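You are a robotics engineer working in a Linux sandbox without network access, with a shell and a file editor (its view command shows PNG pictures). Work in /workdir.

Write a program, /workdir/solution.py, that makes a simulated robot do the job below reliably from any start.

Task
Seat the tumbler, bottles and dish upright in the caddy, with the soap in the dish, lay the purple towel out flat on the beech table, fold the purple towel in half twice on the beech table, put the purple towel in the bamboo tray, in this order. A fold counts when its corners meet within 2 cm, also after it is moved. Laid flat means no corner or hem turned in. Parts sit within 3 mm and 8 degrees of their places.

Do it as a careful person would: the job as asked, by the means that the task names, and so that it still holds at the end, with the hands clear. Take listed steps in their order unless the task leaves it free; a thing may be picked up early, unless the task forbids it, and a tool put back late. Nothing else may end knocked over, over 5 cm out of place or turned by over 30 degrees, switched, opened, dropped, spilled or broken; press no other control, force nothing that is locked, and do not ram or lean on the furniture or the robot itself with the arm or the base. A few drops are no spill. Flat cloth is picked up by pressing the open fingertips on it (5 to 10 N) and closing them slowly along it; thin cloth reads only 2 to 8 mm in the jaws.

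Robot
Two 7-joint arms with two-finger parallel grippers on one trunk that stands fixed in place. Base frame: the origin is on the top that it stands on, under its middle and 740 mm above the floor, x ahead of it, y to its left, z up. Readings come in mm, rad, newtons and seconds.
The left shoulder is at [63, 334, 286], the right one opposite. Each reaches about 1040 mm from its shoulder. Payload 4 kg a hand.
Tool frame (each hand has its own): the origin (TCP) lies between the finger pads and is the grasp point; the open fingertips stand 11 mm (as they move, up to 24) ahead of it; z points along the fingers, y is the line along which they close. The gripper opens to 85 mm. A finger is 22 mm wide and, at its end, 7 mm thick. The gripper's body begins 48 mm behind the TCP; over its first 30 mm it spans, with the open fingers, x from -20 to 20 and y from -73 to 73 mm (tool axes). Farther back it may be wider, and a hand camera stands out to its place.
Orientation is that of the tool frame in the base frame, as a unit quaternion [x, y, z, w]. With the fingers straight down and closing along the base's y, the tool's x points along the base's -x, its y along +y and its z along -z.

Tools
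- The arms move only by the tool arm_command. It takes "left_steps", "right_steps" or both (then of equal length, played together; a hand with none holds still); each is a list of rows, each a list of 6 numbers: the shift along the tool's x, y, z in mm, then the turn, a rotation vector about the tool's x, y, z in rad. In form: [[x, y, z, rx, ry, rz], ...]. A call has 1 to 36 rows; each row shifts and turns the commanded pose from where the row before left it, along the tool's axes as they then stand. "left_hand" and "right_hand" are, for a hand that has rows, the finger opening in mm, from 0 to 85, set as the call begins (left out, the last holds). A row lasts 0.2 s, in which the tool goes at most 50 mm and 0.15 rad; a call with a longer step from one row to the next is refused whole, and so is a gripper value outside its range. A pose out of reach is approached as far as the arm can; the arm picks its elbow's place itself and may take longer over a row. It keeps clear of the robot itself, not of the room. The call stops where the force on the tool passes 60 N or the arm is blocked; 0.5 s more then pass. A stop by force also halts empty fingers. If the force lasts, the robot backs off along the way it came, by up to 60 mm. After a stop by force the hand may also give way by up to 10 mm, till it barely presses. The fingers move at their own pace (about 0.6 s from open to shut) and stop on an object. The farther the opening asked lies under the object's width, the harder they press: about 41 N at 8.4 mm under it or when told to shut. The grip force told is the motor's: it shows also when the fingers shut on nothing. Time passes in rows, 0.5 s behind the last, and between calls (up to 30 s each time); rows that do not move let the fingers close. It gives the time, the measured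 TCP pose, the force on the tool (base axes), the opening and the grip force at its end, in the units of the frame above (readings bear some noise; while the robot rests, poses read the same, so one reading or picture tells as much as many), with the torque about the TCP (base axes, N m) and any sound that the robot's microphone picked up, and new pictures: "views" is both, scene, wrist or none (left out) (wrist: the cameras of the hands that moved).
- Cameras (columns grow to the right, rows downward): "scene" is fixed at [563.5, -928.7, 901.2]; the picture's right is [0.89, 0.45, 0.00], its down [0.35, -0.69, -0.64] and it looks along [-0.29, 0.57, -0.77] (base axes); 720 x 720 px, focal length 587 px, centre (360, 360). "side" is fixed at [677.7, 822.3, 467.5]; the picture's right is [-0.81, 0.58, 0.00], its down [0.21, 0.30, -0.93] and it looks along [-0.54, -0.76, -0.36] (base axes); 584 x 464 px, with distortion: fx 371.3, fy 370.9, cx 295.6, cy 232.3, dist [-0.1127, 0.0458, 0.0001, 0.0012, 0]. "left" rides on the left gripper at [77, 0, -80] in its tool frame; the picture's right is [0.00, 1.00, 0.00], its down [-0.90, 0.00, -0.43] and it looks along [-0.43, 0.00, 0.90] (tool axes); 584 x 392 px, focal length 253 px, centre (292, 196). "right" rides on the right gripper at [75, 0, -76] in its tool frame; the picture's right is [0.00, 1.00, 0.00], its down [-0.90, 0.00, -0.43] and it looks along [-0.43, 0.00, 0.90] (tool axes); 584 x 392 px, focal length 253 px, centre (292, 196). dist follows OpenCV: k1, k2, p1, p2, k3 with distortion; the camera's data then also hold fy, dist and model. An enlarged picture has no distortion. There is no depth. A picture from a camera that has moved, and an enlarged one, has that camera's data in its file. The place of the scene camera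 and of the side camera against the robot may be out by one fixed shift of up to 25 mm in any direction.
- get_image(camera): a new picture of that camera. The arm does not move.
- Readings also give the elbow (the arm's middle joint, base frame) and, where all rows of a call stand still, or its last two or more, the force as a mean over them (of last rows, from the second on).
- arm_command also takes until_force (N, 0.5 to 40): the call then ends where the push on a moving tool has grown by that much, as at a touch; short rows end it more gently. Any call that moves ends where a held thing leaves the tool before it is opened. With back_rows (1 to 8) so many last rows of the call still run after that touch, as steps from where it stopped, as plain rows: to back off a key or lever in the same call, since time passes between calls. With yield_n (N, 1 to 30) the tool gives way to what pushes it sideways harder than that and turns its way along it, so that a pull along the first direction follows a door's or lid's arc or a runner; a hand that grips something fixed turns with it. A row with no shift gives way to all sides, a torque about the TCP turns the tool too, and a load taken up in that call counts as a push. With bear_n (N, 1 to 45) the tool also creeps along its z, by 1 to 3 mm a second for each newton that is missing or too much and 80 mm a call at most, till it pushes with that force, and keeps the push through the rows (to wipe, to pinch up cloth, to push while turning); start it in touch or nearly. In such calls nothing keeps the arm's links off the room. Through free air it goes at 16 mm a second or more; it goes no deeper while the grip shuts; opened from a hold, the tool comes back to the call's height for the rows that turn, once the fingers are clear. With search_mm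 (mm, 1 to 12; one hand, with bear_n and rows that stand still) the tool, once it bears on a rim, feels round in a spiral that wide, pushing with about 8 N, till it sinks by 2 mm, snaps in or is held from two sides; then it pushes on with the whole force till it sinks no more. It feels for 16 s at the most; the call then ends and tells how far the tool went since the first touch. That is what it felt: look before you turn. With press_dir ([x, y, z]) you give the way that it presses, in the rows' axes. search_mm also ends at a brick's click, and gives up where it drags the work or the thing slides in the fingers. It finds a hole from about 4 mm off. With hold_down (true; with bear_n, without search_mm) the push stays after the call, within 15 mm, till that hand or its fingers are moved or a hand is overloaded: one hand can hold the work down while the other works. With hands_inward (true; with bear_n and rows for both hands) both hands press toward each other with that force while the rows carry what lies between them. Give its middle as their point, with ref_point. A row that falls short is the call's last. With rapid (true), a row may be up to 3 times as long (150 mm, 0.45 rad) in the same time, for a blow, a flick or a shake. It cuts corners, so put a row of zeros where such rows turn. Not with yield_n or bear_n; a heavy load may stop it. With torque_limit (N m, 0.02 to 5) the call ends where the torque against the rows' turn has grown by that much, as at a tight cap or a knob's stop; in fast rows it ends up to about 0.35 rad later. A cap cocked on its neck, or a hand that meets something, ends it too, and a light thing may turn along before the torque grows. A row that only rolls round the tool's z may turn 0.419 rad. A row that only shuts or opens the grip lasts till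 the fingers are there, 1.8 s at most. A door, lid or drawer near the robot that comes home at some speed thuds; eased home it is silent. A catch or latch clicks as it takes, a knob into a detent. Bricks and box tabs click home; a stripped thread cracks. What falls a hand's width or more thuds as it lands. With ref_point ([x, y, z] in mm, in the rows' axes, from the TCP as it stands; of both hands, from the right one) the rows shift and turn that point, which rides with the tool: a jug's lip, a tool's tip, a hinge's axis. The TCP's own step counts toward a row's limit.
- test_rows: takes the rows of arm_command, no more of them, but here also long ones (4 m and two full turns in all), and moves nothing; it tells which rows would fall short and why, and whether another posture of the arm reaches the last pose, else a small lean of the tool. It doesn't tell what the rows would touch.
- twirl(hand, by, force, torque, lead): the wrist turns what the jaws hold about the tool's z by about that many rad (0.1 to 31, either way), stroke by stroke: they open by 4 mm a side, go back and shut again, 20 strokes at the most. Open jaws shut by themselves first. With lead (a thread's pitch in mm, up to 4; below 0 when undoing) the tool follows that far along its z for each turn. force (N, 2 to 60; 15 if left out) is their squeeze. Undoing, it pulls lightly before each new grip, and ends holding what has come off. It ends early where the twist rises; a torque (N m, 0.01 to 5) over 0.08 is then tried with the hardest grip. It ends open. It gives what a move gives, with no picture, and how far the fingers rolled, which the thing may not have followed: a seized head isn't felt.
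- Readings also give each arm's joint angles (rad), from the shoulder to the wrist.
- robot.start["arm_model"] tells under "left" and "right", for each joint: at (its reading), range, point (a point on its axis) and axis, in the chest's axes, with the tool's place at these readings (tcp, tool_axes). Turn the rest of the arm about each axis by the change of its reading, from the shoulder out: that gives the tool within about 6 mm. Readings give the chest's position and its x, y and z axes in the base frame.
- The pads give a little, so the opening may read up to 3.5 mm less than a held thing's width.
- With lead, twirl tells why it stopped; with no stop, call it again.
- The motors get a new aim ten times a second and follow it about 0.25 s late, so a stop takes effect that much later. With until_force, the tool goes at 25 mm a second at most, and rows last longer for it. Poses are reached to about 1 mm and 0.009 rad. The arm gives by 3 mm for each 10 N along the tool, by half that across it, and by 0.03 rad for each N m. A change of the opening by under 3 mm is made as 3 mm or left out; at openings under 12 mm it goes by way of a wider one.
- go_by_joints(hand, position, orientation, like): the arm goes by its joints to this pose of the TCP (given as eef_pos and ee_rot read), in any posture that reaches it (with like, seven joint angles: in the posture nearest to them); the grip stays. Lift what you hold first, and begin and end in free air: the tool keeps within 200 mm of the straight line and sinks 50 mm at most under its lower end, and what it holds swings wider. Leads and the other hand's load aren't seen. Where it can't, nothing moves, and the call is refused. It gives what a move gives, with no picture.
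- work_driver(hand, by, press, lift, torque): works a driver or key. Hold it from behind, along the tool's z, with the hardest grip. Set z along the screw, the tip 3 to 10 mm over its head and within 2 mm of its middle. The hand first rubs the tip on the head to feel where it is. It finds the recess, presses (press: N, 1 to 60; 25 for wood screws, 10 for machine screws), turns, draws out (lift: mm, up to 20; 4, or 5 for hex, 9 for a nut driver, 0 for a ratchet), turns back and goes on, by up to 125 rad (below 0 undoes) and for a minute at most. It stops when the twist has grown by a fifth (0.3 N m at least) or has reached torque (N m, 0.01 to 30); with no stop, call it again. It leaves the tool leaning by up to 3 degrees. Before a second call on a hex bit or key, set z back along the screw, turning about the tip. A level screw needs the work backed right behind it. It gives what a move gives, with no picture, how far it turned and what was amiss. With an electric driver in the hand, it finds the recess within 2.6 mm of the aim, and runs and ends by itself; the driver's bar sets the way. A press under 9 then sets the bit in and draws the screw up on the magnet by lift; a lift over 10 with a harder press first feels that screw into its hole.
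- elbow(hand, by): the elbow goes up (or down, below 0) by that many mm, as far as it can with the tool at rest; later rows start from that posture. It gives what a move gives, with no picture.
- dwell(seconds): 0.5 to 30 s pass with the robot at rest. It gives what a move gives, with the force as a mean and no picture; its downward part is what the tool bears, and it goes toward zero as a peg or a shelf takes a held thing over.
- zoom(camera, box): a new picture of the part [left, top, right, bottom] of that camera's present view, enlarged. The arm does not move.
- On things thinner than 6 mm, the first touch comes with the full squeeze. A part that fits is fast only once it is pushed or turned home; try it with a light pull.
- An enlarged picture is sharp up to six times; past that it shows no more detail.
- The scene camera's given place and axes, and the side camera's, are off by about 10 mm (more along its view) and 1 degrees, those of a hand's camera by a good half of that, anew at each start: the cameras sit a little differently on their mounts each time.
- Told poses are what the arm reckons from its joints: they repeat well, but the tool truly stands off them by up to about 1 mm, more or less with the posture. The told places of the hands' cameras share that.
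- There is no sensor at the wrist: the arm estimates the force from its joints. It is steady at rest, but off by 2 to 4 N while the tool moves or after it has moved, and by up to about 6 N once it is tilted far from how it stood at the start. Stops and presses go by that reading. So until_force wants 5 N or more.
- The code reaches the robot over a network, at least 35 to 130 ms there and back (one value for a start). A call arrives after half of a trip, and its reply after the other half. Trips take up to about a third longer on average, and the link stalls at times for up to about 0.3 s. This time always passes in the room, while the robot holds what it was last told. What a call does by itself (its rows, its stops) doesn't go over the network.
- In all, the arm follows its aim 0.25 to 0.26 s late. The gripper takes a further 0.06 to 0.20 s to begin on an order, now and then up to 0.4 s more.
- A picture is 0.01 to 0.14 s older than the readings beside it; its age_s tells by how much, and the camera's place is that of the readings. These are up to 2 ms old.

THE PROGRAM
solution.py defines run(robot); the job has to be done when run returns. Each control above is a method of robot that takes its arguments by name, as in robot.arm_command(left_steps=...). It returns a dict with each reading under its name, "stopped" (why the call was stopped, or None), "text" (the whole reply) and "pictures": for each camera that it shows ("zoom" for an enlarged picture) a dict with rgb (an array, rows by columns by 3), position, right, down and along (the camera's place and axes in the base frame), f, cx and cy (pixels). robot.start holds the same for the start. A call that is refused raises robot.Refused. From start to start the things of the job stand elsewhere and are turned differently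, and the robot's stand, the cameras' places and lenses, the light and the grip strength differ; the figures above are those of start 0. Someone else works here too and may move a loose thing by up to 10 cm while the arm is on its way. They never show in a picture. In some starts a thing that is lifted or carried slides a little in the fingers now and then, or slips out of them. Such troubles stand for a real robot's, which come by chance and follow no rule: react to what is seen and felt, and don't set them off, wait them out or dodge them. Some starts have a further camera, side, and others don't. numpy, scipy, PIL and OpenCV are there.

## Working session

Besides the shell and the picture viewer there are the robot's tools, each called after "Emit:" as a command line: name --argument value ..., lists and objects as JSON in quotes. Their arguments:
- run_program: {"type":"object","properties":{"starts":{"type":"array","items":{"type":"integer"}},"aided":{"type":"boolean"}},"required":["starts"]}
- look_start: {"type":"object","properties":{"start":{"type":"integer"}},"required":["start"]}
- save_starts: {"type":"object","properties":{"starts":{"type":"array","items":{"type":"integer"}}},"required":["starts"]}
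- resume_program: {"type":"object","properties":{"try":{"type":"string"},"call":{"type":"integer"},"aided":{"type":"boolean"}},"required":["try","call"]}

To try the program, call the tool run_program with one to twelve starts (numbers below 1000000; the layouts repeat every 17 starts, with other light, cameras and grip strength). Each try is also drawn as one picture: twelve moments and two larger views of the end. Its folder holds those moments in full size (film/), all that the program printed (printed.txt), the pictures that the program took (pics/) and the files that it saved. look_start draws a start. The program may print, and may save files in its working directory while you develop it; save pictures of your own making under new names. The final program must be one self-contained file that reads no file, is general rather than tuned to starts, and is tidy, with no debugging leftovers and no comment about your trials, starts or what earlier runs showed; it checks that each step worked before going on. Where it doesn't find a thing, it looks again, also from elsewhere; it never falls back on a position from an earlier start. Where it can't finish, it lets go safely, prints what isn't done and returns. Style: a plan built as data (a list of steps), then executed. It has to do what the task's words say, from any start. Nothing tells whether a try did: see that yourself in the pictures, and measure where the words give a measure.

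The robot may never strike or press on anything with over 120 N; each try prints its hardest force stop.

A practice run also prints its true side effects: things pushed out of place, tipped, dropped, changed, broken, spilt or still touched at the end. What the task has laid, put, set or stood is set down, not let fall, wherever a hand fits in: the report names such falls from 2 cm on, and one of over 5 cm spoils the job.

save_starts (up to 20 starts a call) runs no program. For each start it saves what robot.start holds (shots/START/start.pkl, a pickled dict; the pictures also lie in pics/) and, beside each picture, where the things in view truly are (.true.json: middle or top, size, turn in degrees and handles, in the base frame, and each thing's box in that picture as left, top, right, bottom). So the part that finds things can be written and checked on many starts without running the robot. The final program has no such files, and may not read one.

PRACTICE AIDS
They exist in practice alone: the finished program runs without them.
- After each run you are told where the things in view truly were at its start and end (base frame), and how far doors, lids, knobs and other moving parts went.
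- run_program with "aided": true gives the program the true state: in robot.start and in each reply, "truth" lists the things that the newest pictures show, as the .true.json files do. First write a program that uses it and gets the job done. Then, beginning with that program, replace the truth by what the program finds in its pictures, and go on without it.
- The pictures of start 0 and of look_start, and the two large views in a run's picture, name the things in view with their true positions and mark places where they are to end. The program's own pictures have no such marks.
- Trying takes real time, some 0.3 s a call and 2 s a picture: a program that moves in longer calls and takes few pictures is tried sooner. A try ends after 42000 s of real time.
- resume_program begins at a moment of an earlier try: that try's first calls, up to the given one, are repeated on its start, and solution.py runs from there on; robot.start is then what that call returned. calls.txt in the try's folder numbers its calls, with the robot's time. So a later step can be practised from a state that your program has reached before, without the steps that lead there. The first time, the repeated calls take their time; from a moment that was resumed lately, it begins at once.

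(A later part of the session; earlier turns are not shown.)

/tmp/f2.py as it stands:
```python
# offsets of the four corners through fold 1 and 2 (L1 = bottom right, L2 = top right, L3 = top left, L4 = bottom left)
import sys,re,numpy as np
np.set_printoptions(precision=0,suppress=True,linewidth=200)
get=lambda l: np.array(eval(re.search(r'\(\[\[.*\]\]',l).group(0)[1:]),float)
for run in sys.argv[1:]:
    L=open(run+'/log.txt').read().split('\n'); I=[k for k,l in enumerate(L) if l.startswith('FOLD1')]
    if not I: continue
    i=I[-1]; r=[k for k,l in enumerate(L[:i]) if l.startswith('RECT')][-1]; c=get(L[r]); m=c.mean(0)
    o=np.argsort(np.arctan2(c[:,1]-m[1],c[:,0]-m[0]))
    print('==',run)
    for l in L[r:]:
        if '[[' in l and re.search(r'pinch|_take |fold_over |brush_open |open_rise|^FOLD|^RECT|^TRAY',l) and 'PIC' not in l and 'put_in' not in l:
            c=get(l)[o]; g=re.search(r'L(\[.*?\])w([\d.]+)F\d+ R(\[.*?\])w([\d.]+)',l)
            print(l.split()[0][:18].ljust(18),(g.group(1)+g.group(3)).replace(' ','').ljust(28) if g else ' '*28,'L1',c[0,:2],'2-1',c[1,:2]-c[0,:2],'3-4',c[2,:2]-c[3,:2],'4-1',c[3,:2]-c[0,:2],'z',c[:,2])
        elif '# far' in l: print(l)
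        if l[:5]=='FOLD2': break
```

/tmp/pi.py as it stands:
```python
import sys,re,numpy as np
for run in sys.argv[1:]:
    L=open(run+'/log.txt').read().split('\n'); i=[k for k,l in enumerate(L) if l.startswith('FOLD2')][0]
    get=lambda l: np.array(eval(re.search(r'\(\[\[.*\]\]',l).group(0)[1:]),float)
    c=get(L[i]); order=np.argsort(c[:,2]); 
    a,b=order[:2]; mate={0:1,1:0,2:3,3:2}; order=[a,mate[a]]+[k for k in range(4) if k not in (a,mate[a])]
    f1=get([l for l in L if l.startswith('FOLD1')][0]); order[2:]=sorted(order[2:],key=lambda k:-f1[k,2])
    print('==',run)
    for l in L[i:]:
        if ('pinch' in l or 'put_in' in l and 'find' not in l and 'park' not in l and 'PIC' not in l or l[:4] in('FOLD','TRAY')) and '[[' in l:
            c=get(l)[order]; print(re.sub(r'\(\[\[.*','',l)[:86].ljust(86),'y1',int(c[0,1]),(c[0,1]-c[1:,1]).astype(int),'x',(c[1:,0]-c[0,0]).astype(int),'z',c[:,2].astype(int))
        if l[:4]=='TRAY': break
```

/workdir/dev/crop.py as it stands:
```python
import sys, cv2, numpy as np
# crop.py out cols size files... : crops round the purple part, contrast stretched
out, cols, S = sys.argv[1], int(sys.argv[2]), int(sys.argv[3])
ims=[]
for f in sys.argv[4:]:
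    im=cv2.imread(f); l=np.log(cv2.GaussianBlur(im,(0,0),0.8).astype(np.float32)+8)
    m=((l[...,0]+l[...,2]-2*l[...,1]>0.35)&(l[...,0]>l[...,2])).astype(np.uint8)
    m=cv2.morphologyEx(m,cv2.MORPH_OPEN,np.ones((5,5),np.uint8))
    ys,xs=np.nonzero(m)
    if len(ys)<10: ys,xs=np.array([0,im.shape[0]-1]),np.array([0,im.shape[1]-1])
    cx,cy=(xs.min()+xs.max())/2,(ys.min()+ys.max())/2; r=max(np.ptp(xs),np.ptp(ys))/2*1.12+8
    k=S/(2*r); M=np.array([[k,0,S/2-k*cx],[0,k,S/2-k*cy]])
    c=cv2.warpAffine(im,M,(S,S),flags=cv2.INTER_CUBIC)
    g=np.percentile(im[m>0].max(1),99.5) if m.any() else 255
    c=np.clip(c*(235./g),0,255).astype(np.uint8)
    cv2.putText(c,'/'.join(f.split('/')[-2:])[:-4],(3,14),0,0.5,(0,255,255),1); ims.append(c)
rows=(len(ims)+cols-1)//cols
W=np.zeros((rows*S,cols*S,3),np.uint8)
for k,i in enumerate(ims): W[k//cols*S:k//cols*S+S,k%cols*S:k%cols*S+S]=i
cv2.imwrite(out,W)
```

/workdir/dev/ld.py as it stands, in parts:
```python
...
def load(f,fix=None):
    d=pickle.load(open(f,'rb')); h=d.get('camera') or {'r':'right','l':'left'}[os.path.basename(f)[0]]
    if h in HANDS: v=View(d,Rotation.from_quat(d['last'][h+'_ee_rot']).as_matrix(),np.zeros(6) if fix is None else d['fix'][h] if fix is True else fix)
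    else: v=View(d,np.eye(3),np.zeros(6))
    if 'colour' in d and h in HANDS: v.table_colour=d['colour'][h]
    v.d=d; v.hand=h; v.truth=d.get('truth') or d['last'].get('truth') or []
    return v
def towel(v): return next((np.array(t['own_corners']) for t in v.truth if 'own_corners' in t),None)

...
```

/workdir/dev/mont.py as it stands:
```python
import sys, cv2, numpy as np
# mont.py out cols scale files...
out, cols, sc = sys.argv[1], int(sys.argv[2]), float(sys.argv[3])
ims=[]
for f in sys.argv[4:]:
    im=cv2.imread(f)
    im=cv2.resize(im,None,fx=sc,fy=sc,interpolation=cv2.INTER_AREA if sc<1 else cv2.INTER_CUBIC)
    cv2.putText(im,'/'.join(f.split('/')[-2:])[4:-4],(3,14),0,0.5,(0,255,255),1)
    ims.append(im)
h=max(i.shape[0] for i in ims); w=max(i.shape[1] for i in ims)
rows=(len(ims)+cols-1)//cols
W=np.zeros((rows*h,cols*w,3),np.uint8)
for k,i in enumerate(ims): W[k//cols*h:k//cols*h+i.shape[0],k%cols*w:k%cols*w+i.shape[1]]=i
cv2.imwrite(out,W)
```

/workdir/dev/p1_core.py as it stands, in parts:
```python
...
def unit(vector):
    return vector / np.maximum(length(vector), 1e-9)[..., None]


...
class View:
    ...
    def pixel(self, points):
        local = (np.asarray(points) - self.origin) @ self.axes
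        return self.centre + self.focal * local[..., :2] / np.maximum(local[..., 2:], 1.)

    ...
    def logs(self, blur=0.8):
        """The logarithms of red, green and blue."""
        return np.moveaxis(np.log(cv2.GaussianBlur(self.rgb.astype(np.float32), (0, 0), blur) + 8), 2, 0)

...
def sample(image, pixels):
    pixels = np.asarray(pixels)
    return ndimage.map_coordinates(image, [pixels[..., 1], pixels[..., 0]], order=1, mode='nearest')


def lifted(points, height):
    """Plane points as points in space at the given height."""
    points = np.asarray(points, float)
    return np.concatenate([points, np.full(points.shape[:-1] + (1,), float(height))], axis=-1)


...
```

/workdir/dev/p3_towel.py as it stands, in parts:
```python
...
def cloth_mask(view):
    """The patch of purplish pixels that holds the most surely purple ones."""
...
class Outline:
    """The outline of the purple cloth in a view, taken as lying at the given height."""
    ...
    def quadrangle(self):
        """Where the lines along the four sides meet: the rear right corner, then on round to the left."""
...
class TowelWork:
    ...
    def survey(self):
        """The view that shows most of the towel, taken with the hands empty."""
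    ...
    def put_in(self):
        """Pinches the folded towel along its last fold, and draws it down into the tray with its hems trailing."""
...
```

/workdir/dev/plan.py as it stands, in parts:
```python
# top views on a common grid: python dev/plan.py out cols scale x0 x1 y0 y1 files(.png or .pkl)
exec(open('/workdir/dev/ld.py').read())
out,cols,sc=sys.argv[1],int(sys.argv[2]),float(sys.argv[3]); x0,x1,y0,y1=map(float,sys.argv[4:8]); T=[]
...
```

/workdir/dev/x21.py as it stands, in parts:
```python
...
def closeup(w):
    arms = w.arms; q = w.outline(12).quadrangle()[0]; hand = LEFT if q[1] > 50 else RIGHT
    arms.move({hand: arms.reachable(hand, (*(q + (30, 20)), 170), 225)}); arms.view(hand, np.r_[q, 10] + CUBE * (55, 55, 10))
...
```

```bash
cd /workdir/runs; python3 /tmp/f2.py 021_start8 | sed 's/\. / /g; s/\.\]/]/g; s/  */ /g' | tail -19; grep -n "brush_open" 021_start8/log.txt | tail -9 | cut -c1-110;  grep -n "brush_open" 021_start0/log.txt | tail -9 | cut -c1-110; ls 021_start8/*.png | sed -n '/1[5-7][0-9]_/p' | xargs -n1 basename
```

```text
136_fold_over_brus [281,26,42][296,-234,42] L1 [ 288 -246] 2-1 [16 -8] 3-4 [ 8 -19] 4-1 [ 3 297] z [ 3 10 11 4]
140_brush_open_ris [281,86,260][296,-294,260] L1 [ 288 -246] 2-1 [16 -8] 3-4 [ 8 -19] 4-1 [ 3 297] z [ 3 10 11 4]
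FOLD1 L1 [ 288 -246] 2-1 [16 -8] 3-4 [ 8 -19] 4-1 [ 3 297] z [ 3 10 11 4]
146_take_pinch [308,26,30][513,19,31] L1 [ 288 -246] 2-1 [16 -8] 3-4 [ 8 -19] 4-1 [ 3 297] z [ 3 10 11 4]
147_take_pinch [308,26,24][512,18,22] L1 [ 288 -246] 2-1 [16 -8] 3-4 [ 8 -19] 4-1 [ 3 297] z [ 3 10 11 4]
148_take_pinch [309,24,21][512,18,21] L1 [ 290 -245] 2-1 [17 -9] 3-4 [ 8 -18] 4-1 [ 2 297] z [ 3 10 12 3]
149_take_pinch [309,24,24][514,19,24] L1 [ 294 -239] 2-1 [ 18 -10] 3-4 [ 7 -11] 4-1 [ 1 283] z [ 3 10 27 3]
150_take_pinch [310,21,26][514,17,27] L1 [ 295 -235] 2-1 [ 19 -10] 3-4 [ 8 -3] 4-1 [ 0 267] z [ 3 10 35 3]
151_take_pinch [310,22,28][515,20,29] L1 [ 295 -228] 2-1 [ 19 -11] 3-4 [10 -9] 4-1 [ 0 254] z [ 3 10 41 5]
152_take_pinch [310,23,29][514,21,30] L1 [ 295 -226] 2-1 [ 18 -10] 3-4 [9 1] 4-1 [ 0 248] z [ 3 10 43 7]
153_fold_over_take [307,-63,115][508,-64,113] L1 [ 294 -223] 2-1 [ 18 -11] 3-4 [10 -2] 4-1 [ -3 161] z [ 3 10 128 93]
 # far [ 545.7 -226.1] [ 296.7 -239.9] shifts [ 5.7 -6 0 ] [ 6 -14.4 0 ]
157_fold_across_fo [314,-163,56][513,-150,57] L1 [ 294 -223] 2-1 [ 18 -11] 3-4 [10 -2] 4-1 [ 5 62] z [ 3 10 69 34]
159_fold_over_brus [314,-162,56][513,-150,57] L1 [ 294 -223] 2-1 [ 18 -11] 3-4 [ 15 -26] 4-1 [ 1 60] z [ 3 10 54 32]
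160_fold_over_brus [315,-122,93][514,-110,97] L1 [ 294 -223] 2-1 [ 18 -11] 3-4 [ 13 -63] 4-1 [ 1 59] z [ 3 9 13 32]
162_fold_over_brus [314,-122,93][514,-110,97] L1 [ 294 -223] 2-1 [ 18 -11] 3-4 [ 13 -63] 4-1 [ 1 59] z [ 3 9 13 32]
163_fold_over_brus [314,-247,53][511,-236,57] L1 [ 289 -202] 2-1 [ 13 -17] 3-4 [ 6 -8] 4-1 [ 5 -1] z [ 3 9 14 23]
165_brush_open_ris [312,-187,259][512,-296,260] L1 [ 289 -202] 2-1 [ 13 -17] 3-4 [ 5 -8] 4-1 [6 0] z [ 3 9 14 23]
FOLD2 L1 [ 289 -202] 2-1 [ 13 -17] 3-4 [ 5 -8] 4-1 [6 0] z [ 3 9 14 23]
148:131_fold_over_brush_open t279 L[406, 24, 82]w60.8F1 R[420, -236, 82]w60.5F2 ([[376,-254,22],[289,-246,3],[
152:135_fold_over_brush_open t281 L[406, 24, 81]w0.0F2 R[420, -236, 82]w0.0F2 ([[376,-254,22],[289,-246,3],[29
153:136_fold_over_brush_open t285 L[281, 26, 42]w0.0F1 R[296, -234, 42]w0.0F1 ([[304,-254,10],[288,-246,3],[29
157:140_brush_open_rise t287 L[281, 86, 260]w0.0F1 R[296, -294, 260]w0.0F2 ([[304,-254,10],[288,-246,3],[291,5
180:159_fold_over_brush_open t316 L[314, -162, 56]w60.5F2 R[513, -150, 57]w60.5F2 ([[312,-234,10],[294,-223,3]
181:160_fold_over_brush_open t318 L[315, -122, 93]w60.5F1 R[514, -110, 97]w60.5F1 ([[312,-234,9],[294,-223,3],
183:162_fold_over_brush_open t320 L[314, -122, 93]w0.0F1 R[514, -110, 97]w0.0F1 ([[312,-234,9],[294,-223,3],[2
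184:163_fold_over_brush_open t325 L[314, -247, 53]w0.0F1 R[511, -236, 57]w0.0F3 ([[302,-219,9],[289,-202,3],[2
186:165_brush_open_rise t328 L[312, -187, 259]w0.0F2 R[512, -296, 260]w0.0F1 ([[302,-219,9],[289,-202,3],[295,
109:094_fold_over_brush_open t220 L[382, 77, 82]w60.5F3 R[392, -188, 82]w59.6F1 ([[297,-203,9],[291,-196,3],[2
113:098_fold_over_brush_open t222 L[381, 78, 82]w0.0F3 R[392, -187, 82]w0.0F1 ([[297,-203,9],[291,-196,3],[288
114:099_fold_over_brush_open t227 L[257, 77, 42]w0.0F2 R[269, -188, 42]w0.0F2 ([[297,-203,9],[291,-196,3],[288
118:103_brush_open_rise t229 L[257, 137, 259]w0.0F2 R[269, -248, 260]w0.0F2 ([[297,-203,9],[291,-196,3],[288,1
137:118_fold_over_brush_open t252 L[312, -109, 56]w60.5F2 R[510, -95, 57]w60.5F4 ([[303,-182,10],[295,-174,3],
138:119_fold_over_brush_open t253 L[311, -68, 93]w60.5F4 R[509, -54, 98]w60.5F2 ([[303,-182,10],[295,-174,3],[
140:121_fold_over_brush_open t255 L[311, -69, 92]w0.0F4 R[509, -54, 97]w0.0F1 ([[303,-182,10],[295,-174,3],[29
141:122_fold_over_brush_open t259 L[312, -194, 53]w0.0F1 R[510, -179, 57]w0.0F1 ([[302,-182,8],[295,-174,3],[3
143:124_brush_open_rise t262 L[312, -134, 259]w0.0F2 R[510, -239, 260]w0.0F3 ([[302,-182,8],[295,-174,3],[306,
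154_take_side.png
155_fold_across_fold_over.png
156_fold_across_fold_over.png
158_fold_over_side.png
161_LOOK_side.png
164_LOOK_side.png
167_outline_survey.png
169_folds_closeup.png
172_put_in_find_tray.png
174_put_in_find_tray.png
```

```bash
cd /workdir/runs; python3 ../dev/crop.py /tmp/m.png 3 480 021_start8/158_fold_over_side.png 021_start8/161_LOOK_side.png 021_start8/164_LOOK_side.png 021_start0/117_fold_over_side.png 021_start0/120_LOOK_side.png 021_start0/123_LOOK_side.png; python3 ../dev/mont.py /tmp/m2.png 2 1 021_start8/167_outline_survey.png 021_start8/169_folds_closeup.png 021_start0/12[5-9]_outline_survey.png 021_start0/1[23]*_folds_closeup.png; ls 021_start0/*closeup*png
```

```text
021_start0/107_folds_closeup.png
021_start0/128_folds_closeup.png
021_start0/150_folds_closeup.png
```

View /tmp/m.png

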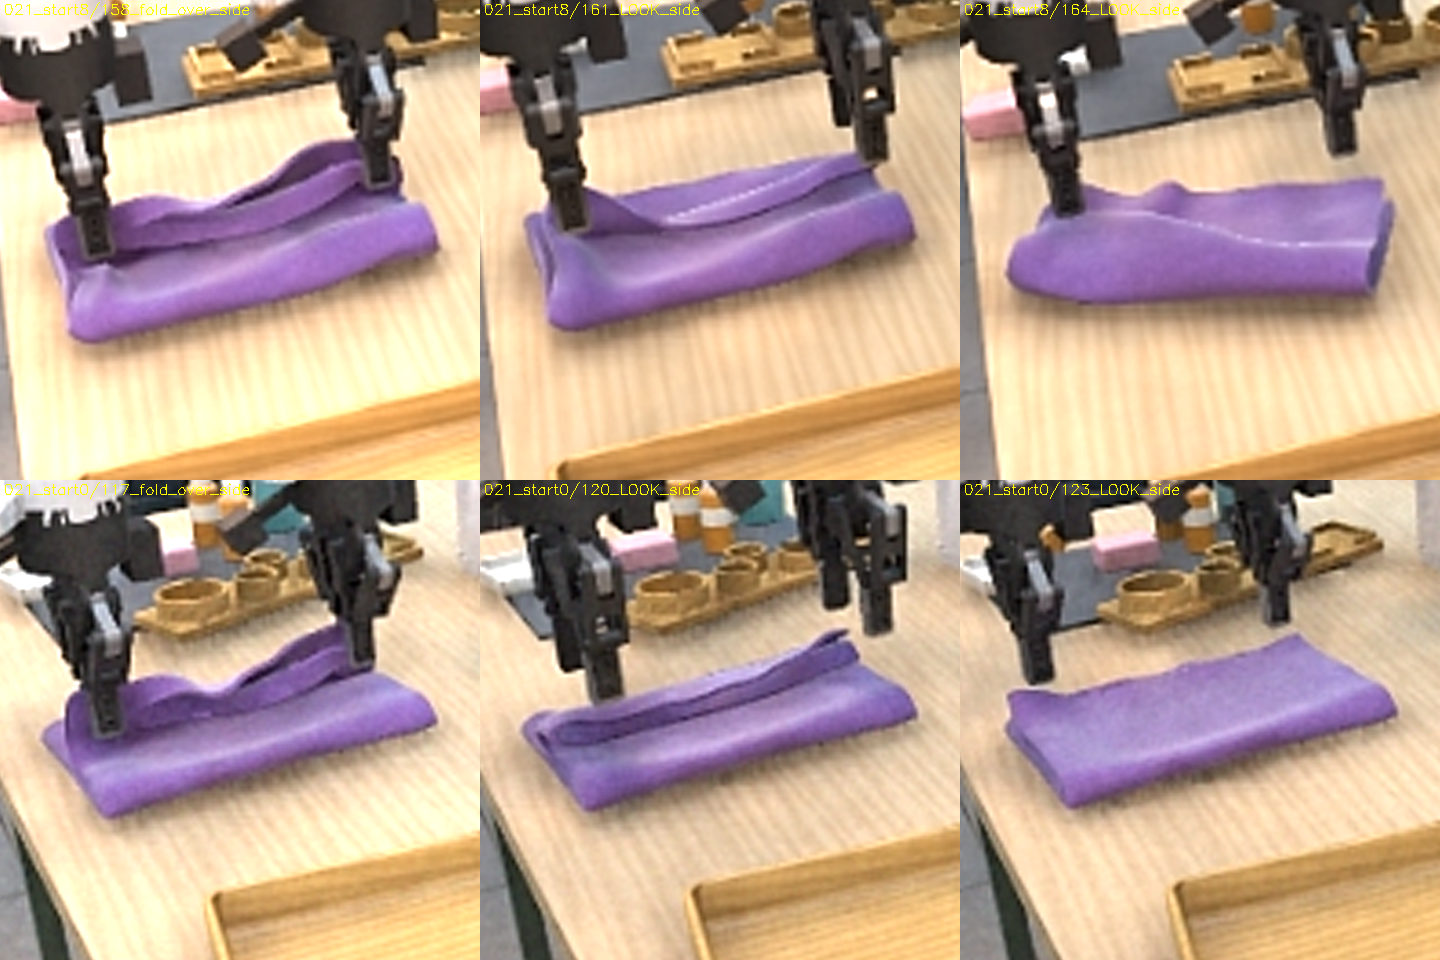

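```bash
cd /workdir/runs; python3 ../dev/mont.py /tmp/m2.png 3 0.8 021_start0/*closeup*png 021_start11/*closeup*png 021_start3/*closeup*png 021_start8/*closeup*png; grep -h "oblong\|^FOLD\|^TRAY\|in tray" 021_start{0,3,11,8}/log.txt | cut -c1-130
```

```text
   # oblong [501.  295.5 479.4 283.8] [-34.8] 5.0401746547721515 [5.1 3.3 5.8 0.5]
   # oblong [501.  296.9 497.9 295.8] [-0.7] 3.425705281238108 [3.2 5.  1.7 1. ]
   # oblong [247.9 293.4 246.2 308.3] [-4.4] 7.528588853789609 [10.1  0.6 -0.6  4.1]
FOLD1 False ([[297, -203, 9], [291, -196, 3], [288, 102, 3], [286, 86, 9]], 0.51) [9, 16, 305]
   # oblong [252.4 150.8 244.1 162.6] [10.5] 6.1656122539860085 [8.2 8.7 3.4 1.8]
FOLD2 False ([[302, -182, 8], [295, -174, 3], [306, -168, 26], [307, -183, 20]], 0.27) [11, 15, 15]
   # in tray [392.9 261.9] [ 1.  -0.2] [256.3 147.9] 31973.64266616525
TRAY True ([[258, 220, 14], [252, 228, 9], [263, 238, 32], [264, 219, 25]], 0.23) [10, 19, 19]
   # oblong [494.5 296.7 483.3 284.7] [-30.7] 14.151576839044186 [ 5.4 20.   6.4  2.5]
   # oblong [498.4 295.6 497.8 295.8] [12.1] 3.1369022955945463 [2.4 5.1 0.5 4.1]
   # oblong [253.6 294.6 242.  305. ] [-1.8] 12.305054532061162 [15.2 -0.2 -1.8  5.1]
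FOLD1 False ([[296, -192, 17], [273, -185, 3], [285, 110, 3], [281, 95, 8]], 0.53) [24, 16, 302]
   # oblong [249.4 150.2 247.3 158.6] [4.8] 6.605001903149488 [9.3 0.6 4.2 2.1]
FOLD2 False ([[301, -172, 9], [280, -167, 3], [287, -154, 23], [289, -169, 18]], 0.27) [22, 15, 23]
   # in tray [398.5 251.8] [ 1.  -0.1] [256.  153.9] 36112.96145095187
TRAY True ([[292, 188, 15], [270, 193, 9], [275, 209, 28], [280, 194, 24]], 0.26) [23, 16, 27]
   # oblong [499.2 292.4 476.4 286.4] [-35.6] 15.44390034548033 [ 9.  21.5  5.2  1.9]
   # oblong [498.9 295.  495.6 294.4] [4.4] 3.5618465344692174 [2.4 5.5 1.1 1.9]
   # oblong [249.1 294.  243.7 308.2] [-6.8] 13.656737832723536 [16.9 -0.7 -1.2  5.1]
FOLD1 False ([[299, -203, 11], [285, -193, 4], [279, 102, 5], [275, 84, 10]], 0.52) [17, 18, 306]
   # oblong [248.5 151.1 249.1 161.8] [6.1] 7.600345835131607 [9.  1.  3.6 2.5]
FOLD2 False ([[297, -183, 8], [283, -170, 4], [291, -164, 25], [296, -181, 19]], 0.27) [19, 18, 20]
   # in tray [380.3 273. ] [1.  0.1] [256.5 125. ] 29651.694519000826
TRAY True ([[272, 221, 12], [258, 233, 11], [261, 223, 31], [271, 206, 14]], 0.21) [18, 20, 30]
   # oblong [490.7 296.5 476.6 280.1] [-32.4] 6.638760552735569 [2.3 9.3 6.3 0.2]
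   # oblong [495.8 294.4 497.2 294.4] [4.3] 2.8110229408997083 [2.8 4.8 1.6 2.4]
   # oblong [249.3 296.5 247.  305.7] [-3.] 12.177462603311346 [15.5 -0.1 -0.3  3.8]
FOLD1 False ([[304, -254, 10], [288, -246, 3], [291, 51, 4], [299, 32, 11]], 0.52) [18, 21, 305]
   # oblong [247.7 148.5 247.7 153.9] [-4.4] 8.741085150925315 [10.1  0.  11.9  4.7]
FOLD2 True ([[302, -219, 9], [289, -202, 3], [295, -202, 23], [300, -210, 14]], 0.27) [21, 9, 18]
   # in tray [403.2 193.9] [ 1. -0.] [260.8 139.8] 32071.934762190096
TRAY True ([[298, 130, 16], [283, 124, 9], [279, 151, 25], [298, 138, 21]], 0.23) [16, 23, 28]
```

View /tmp/m2.png

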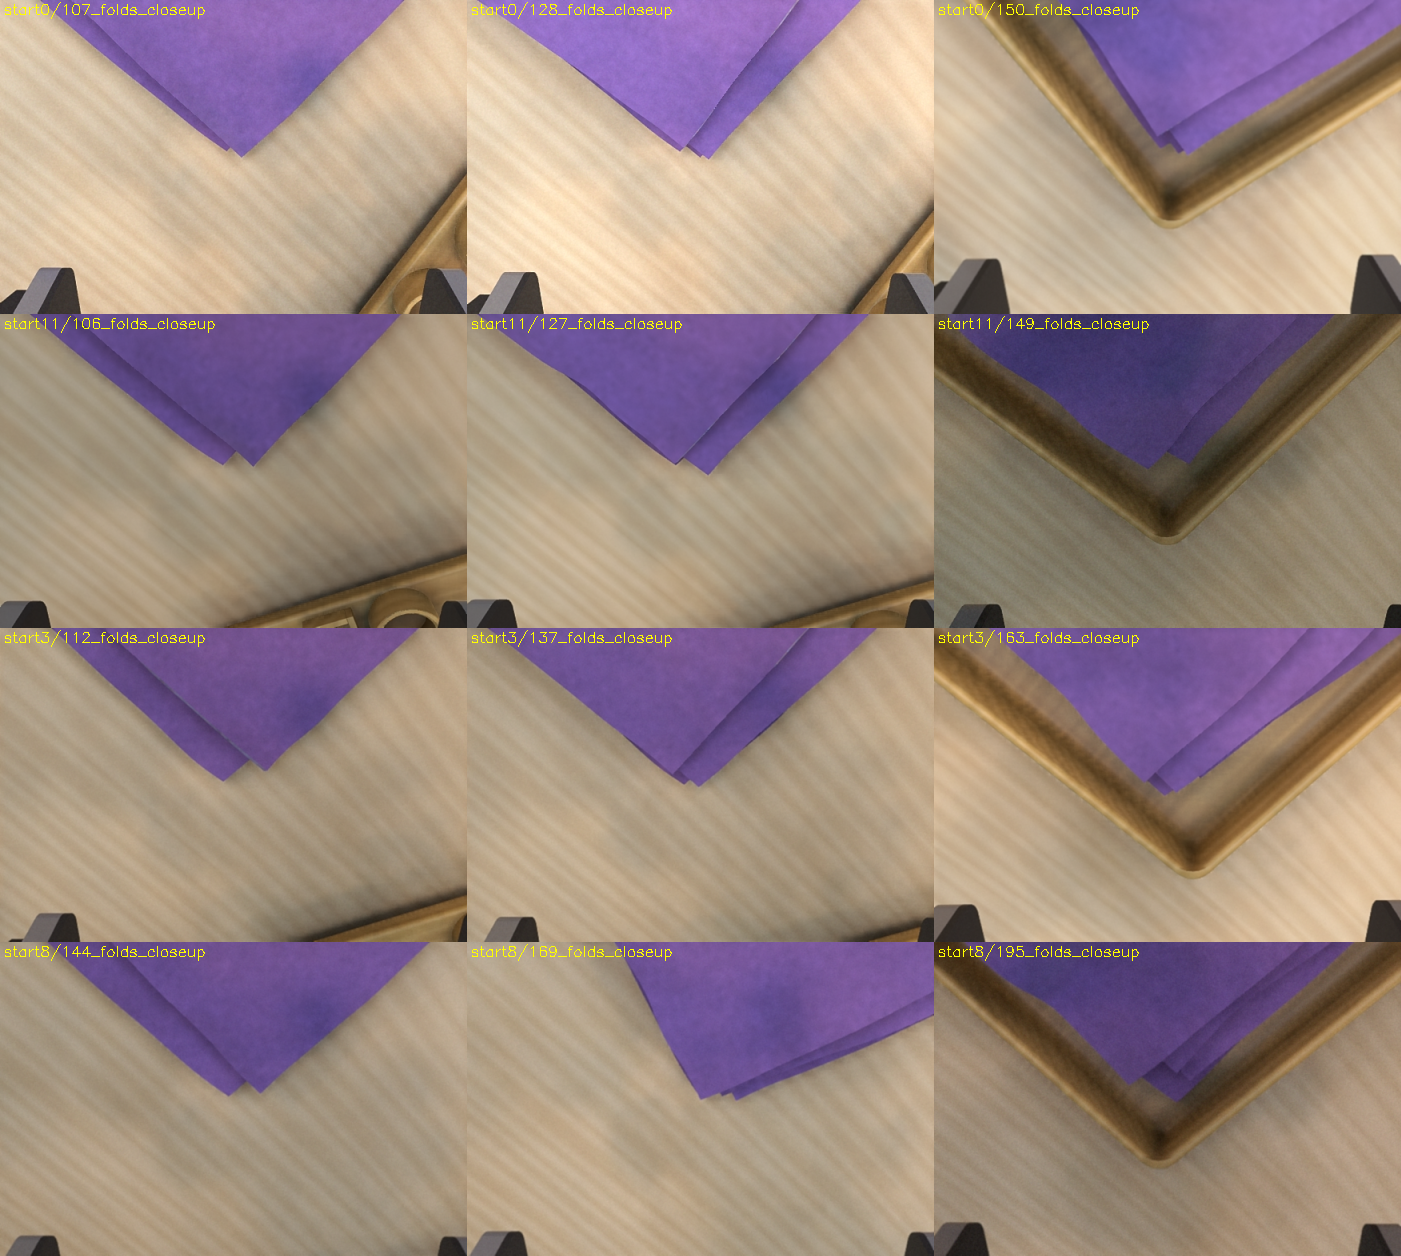

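```bash
cd /workdir; cat dev/ld.py; cat dev/ed.py
cp /tmp/f2.py /tmp/pi2.py /tmp/pi.py dev/; cp dev/p3_towel.py dev/old/p3_x21.py
```

```text
# loads the library parts and saved pictures for offline work
import pickle,glob,sys,os,numpy as np,cv2
exec(''.join(open('/workdir/dev/'+f).read() for f in ('p1_core.py','p2a_see.py','p2_caddy.py','p3_towel.py','p4_plan.py') if os.path.exists('/workdir/dev/'+f)))
np.set_printoptions(precision=1,suppress=True,linewidth=200)
def load(f,fix=None):
    d=pickle.load(open(f,'rb')); h=d.get('camera') or {'r':'right','l':'left'}[os.path.basename(f)[0]]
    if h in HANDS: v=View(d,Rotation.from_quat(d['last'][h+'_ee_rot']).as_matrix(),np.zeros(6) if fix is None else d['fix'][h] if fix is True else fix)
    else: v=View(d,np.eye(3),np.zeros(6))
    if 'colour' in d and h in HANDS: v.table_colour=d['colour'][h]
    v.d=d; v.hand=h; v.truth=d.get('truth') or d['last'].get('truth') or []
    return v
def towel(v): return next((np.array(t['own_corners']) for t in v.truth if 'own_corners' in t),None)

KINDS={'caddy':CADDY,'tumbler':TUMBLER,'bottle':BOTTLE,'dish':DISH,'soap':SOAP}
def err(p,truth):
    T=[t for t in truth if t['name'].split()[-1]==p.kind.name]
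    if not T: return 'no truth'
    t=min(T,key=lambda t:length(t['centre']-p.middle)); e=p.middle-t['centre']
    s=f"{p.kind.name[:4]} e({e[0]:.1f},{e[1]:.1f},{e[2]:.1f}) tilt {p.tilt:.1f}/{t['tilt']}"
    if p.kind.size[0]!=p.kind.size[1]: s+=f" yaw {wrap(2*(bearing(p.axes[:,1])-t['yaw']))/2:.1f}"
    return s
def draw(v,things):
    im=v.rgb.copy()
    for p in things:
        for pc in p.kind.pieces:
            pts,n,found,ok=find_edges(v,p,pc,2)
            for q,o in zip(v.pixel(p.place(pts)),ok): cv2.circle(im,tuple(np.int32(q*16)),12,(0,255,0) if o else (255,0,0),-1,16,4)
    return im
def true_thing(t):
    k=KINDS[t['name'].split()[-1]]; R=turn((0,0,t['yaw']+90))
    if t['tilt']==90: R=turn((0,0,t['yaw']+90))@turn((0,90,0))
    return Thing(k,np.array(t['centre'])-k.size[2]/2*R[:,2],R)
def edit(f):
    global s,F
    s=open('/workdir/dev/'+f).read(); F='/workdir/dev/'+f
def rep(a,b):
    global s
    assert s.count(a)==1,(s.count(a),a)
    s=s.replace(a,b); open(F,'w').write(s)
def cut(a,b,new):
    global s
    i=s.index(a); j=s.index(b,i); s=s[:i]+new+s[j:]; open(F,'w').write(s)
```

```bash
cd /workdir/runs; cat > /tmp/cg.py <<'E'
exec(open('/workdir/dev/ld.py').read())
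def NOTE(*a): pass
import matplotlib; matplotlib.use('Agg'); import matplotlib.pyplot as plt
fs=[f for r in ('0','11','3','8') for f in sorted(glob.glob(f'021_start{r}/*closeup.pkl'))]
fig,ax=plt.subplots(6,6,figsize=(18,17)); ax=ax.reshape(12,3)
for n,f in enumerate(fs):
    v=load(f,True); h=(8,18,24)[n%3]
    prev=[g for g in sorted(glob.glob(os.path.dirname(f)+'/*survey.pkl')) if g<f][-1]
    q=Outline(load(prev,True),h).quadrangle(); c=q[0]; sides=unit(q[[1,3]]-c)
    t=np.arange(-15,70,0.5); P=c+t[:,None,None]*sides[0]+t[None,:,None]*sides[1]
    px=v.pixel(lifted(P,h)); G=sample(v.logs(0.6).mean(axis=0),px); M=sample(cloth_mask(v).astype(float),px)>0.5
    tr=(towel(v)[:,:2]-c)@np.linalg.inv(sides)
    ax[n,0].imshow(np.where(M,G,np.nan),extent=(-15,70,70,-15),cmap='gray'); ax[n,0].plot(tr[:,1],tr[:,0],'r+'); ax[n,0].set_xlim(-15,70); ax[n,0].set_ylim(70,-15); ax[n,0].set_title(f[4:18])
    inside=ndimage.binary_erosion(M,iterations=5,border_value=1)
    for k in (0,1):
        g,m=(G,inside) if k==0 else (G.T,inside.T)
        D=(ndimage.gaussian_filter(g,1.4,order=(0,1))-ndimage.gaussian_filter(g,(1.4,4),order=(0,1)))*m
        rows=np.flatnonzero((t>=20)&(t<55)); S=[]
        for s in np.arange(-0.3,0.31,0.02):
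            S.append(ndimage.map_coordinates(D,[np.repeat(rows[:,None],len(t),1),np.arange(len(t))+s*(rows[:,None]-rows.mean())],order=1).mean(axis=0))
        S=np.array(S); ax[n,1+k].plot(t,S.max(0)*1000,t,S.min(0)*1000); ax[n,1+k].set_ylim(-15,25); ax[n,1+k].grid()
plt.tight_layout(); plt.savefig('/tmp/m.png',dpi=85)
E
python3 /tmp/cg.py
```

```text
Traceback (most recent call last):
  File "/tmp/cg.py", line 3, in <module>
    import matplotlib; matplotlib.use('Agg'); import matplotlib.pyplot as plt
    ^^^^^^^^^^^^^^^^^
ModuleNotFoundError: No module named 'matplotlib'
```

View /tmp/m.png

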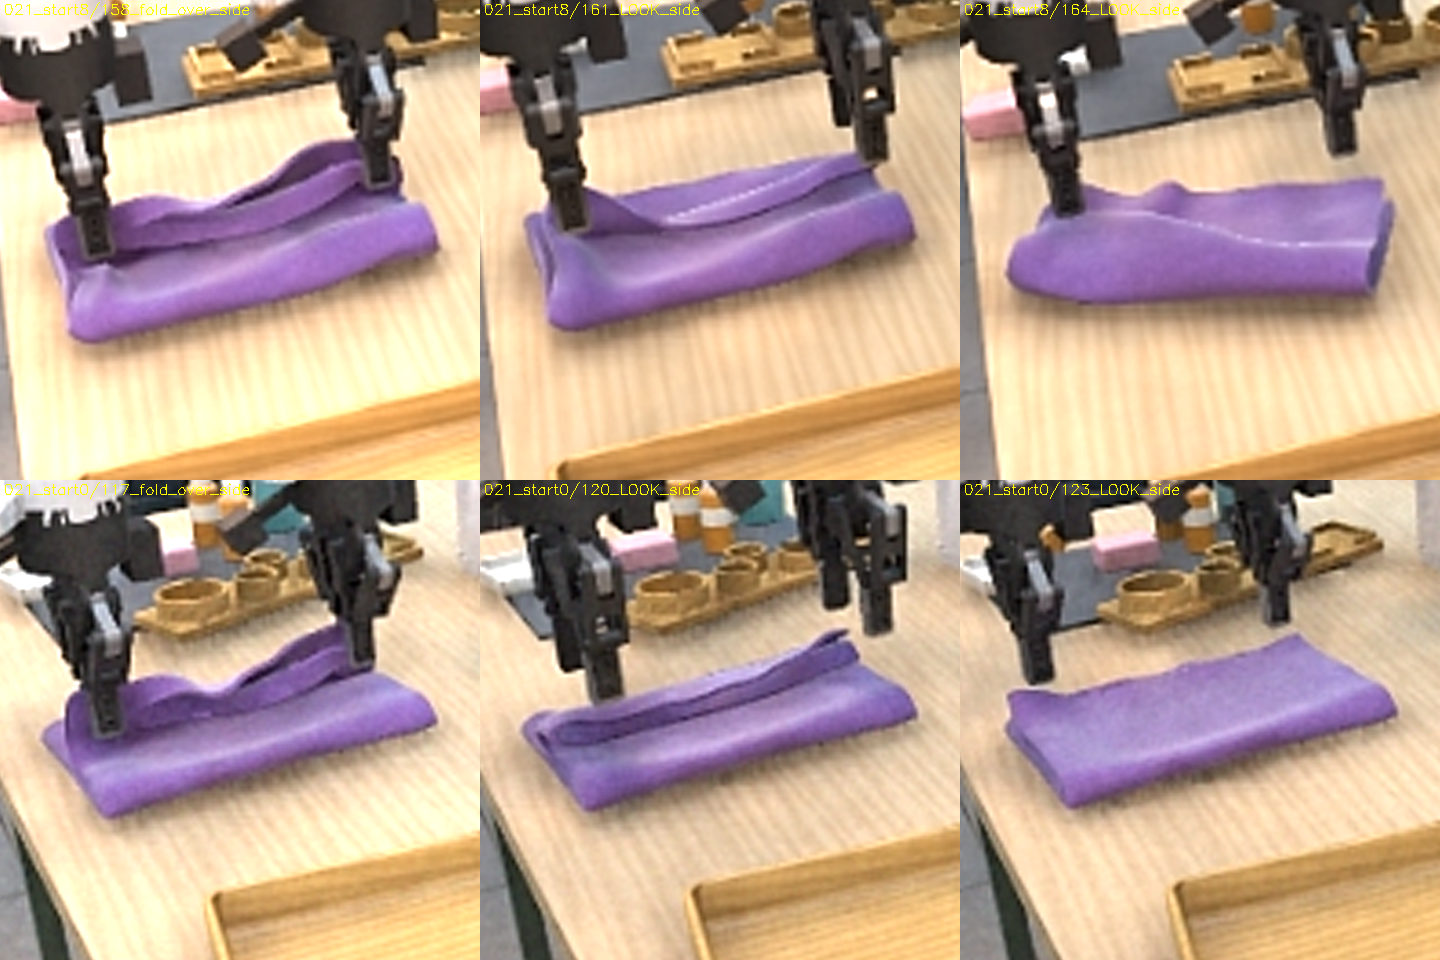

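```bash
cd /workdir/runs; cat > /tmp/cg.py <<'E'
exec(open('/workdir/dev/ld.py').read())
def NOTE(*a): pass
fs=[f for r in ('0','11','3','8') for f in sorted(glob.glob(f'021_start{r}/*closeup.pkl'))]
tiles=[]
for n,f in enumerate(fs):
    v=load(f,True); h=(8,18,24)[n%3]
    prev=[g for g in sorted(glob.glob(os.path.dirname(f)+'/*survey.pkl')) if g<f][-1]
    q=Outline(load(prev,True),h).quadrangle(); c=q[0]; sides=unit(q[[1,3]]-c)
    t=np.arange(-15,70,0.5); P=c+t[:,None,None]*sides[0]+t[None,:,None]*sides[1]
    px=v.pixel(lifted(P,h)); G=sample(v.logs(0.6).mean(axis=0),px); M=sample(cloth_mask(v).astype(float),px)>0.5
    tr=(towel(v)[:,:2]-c)@np.linalg.inv(sides)
    im=np.uint8(np.clip(np.where(M,(G-np.median(G[M]))*300+150,255),0,255)); im=cv2.cvtColor(cv2.resize(im,(255,255)),cv2.COLOR_GRAY2BGR)
    for a,b in tr: cv2.circle(im,(int((b+15)*3),int((a+15)*3)),2,(0,0,255),-1)
    pl=np.full((255,255,3),255,np.uint8)
    inside=ndimage.binary_erosion(M,iterations=5,border_value=1)
    for k in (0,1):
        g,m=(G,inside) if k==0 else (G.T,inside.T)
        D=(ndimage.gaussian_filter(g,1.4,order=(0,1))-ndimage.gaussian_filter(g,(1.4,4),order=(0,1)))*m
        rows=np.flatnonzero((t>=20)&(t<55)); S=[]
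        for s in np.arange(-0.3,0.31,0.02):
            S.append(ndimage.map_coordinates(D,[np.repeat(rows[:,None],len(t),1),np.arange(len(t))+s*(rows[:,None]-rows.mean())],order=1).mean(axis=0))
        S=np.array(S); y0=90+120*k
        for lev in (0,5,10,-5): cv2.line(pl,(0,y0-3*lev),(255,y0-3*lev),(200,200,200))
        for Y,col in ((S.max(0),(255,0,0)),(S.min(0),(0,0,255))): cv2.polylines(pl,[np.int32(np.c_[(t+15)*3,y0-Y*3000])],False,col)
    tiles.append(np.hstack([im,pl]))
cv2.imwrite('/tmp/m.png',np.vstack([np.hstack(tiles[i:i+3]) for i in range(0,12,3)]))
E
python3 /tmp/cg.py
```

```text
(no output)
```

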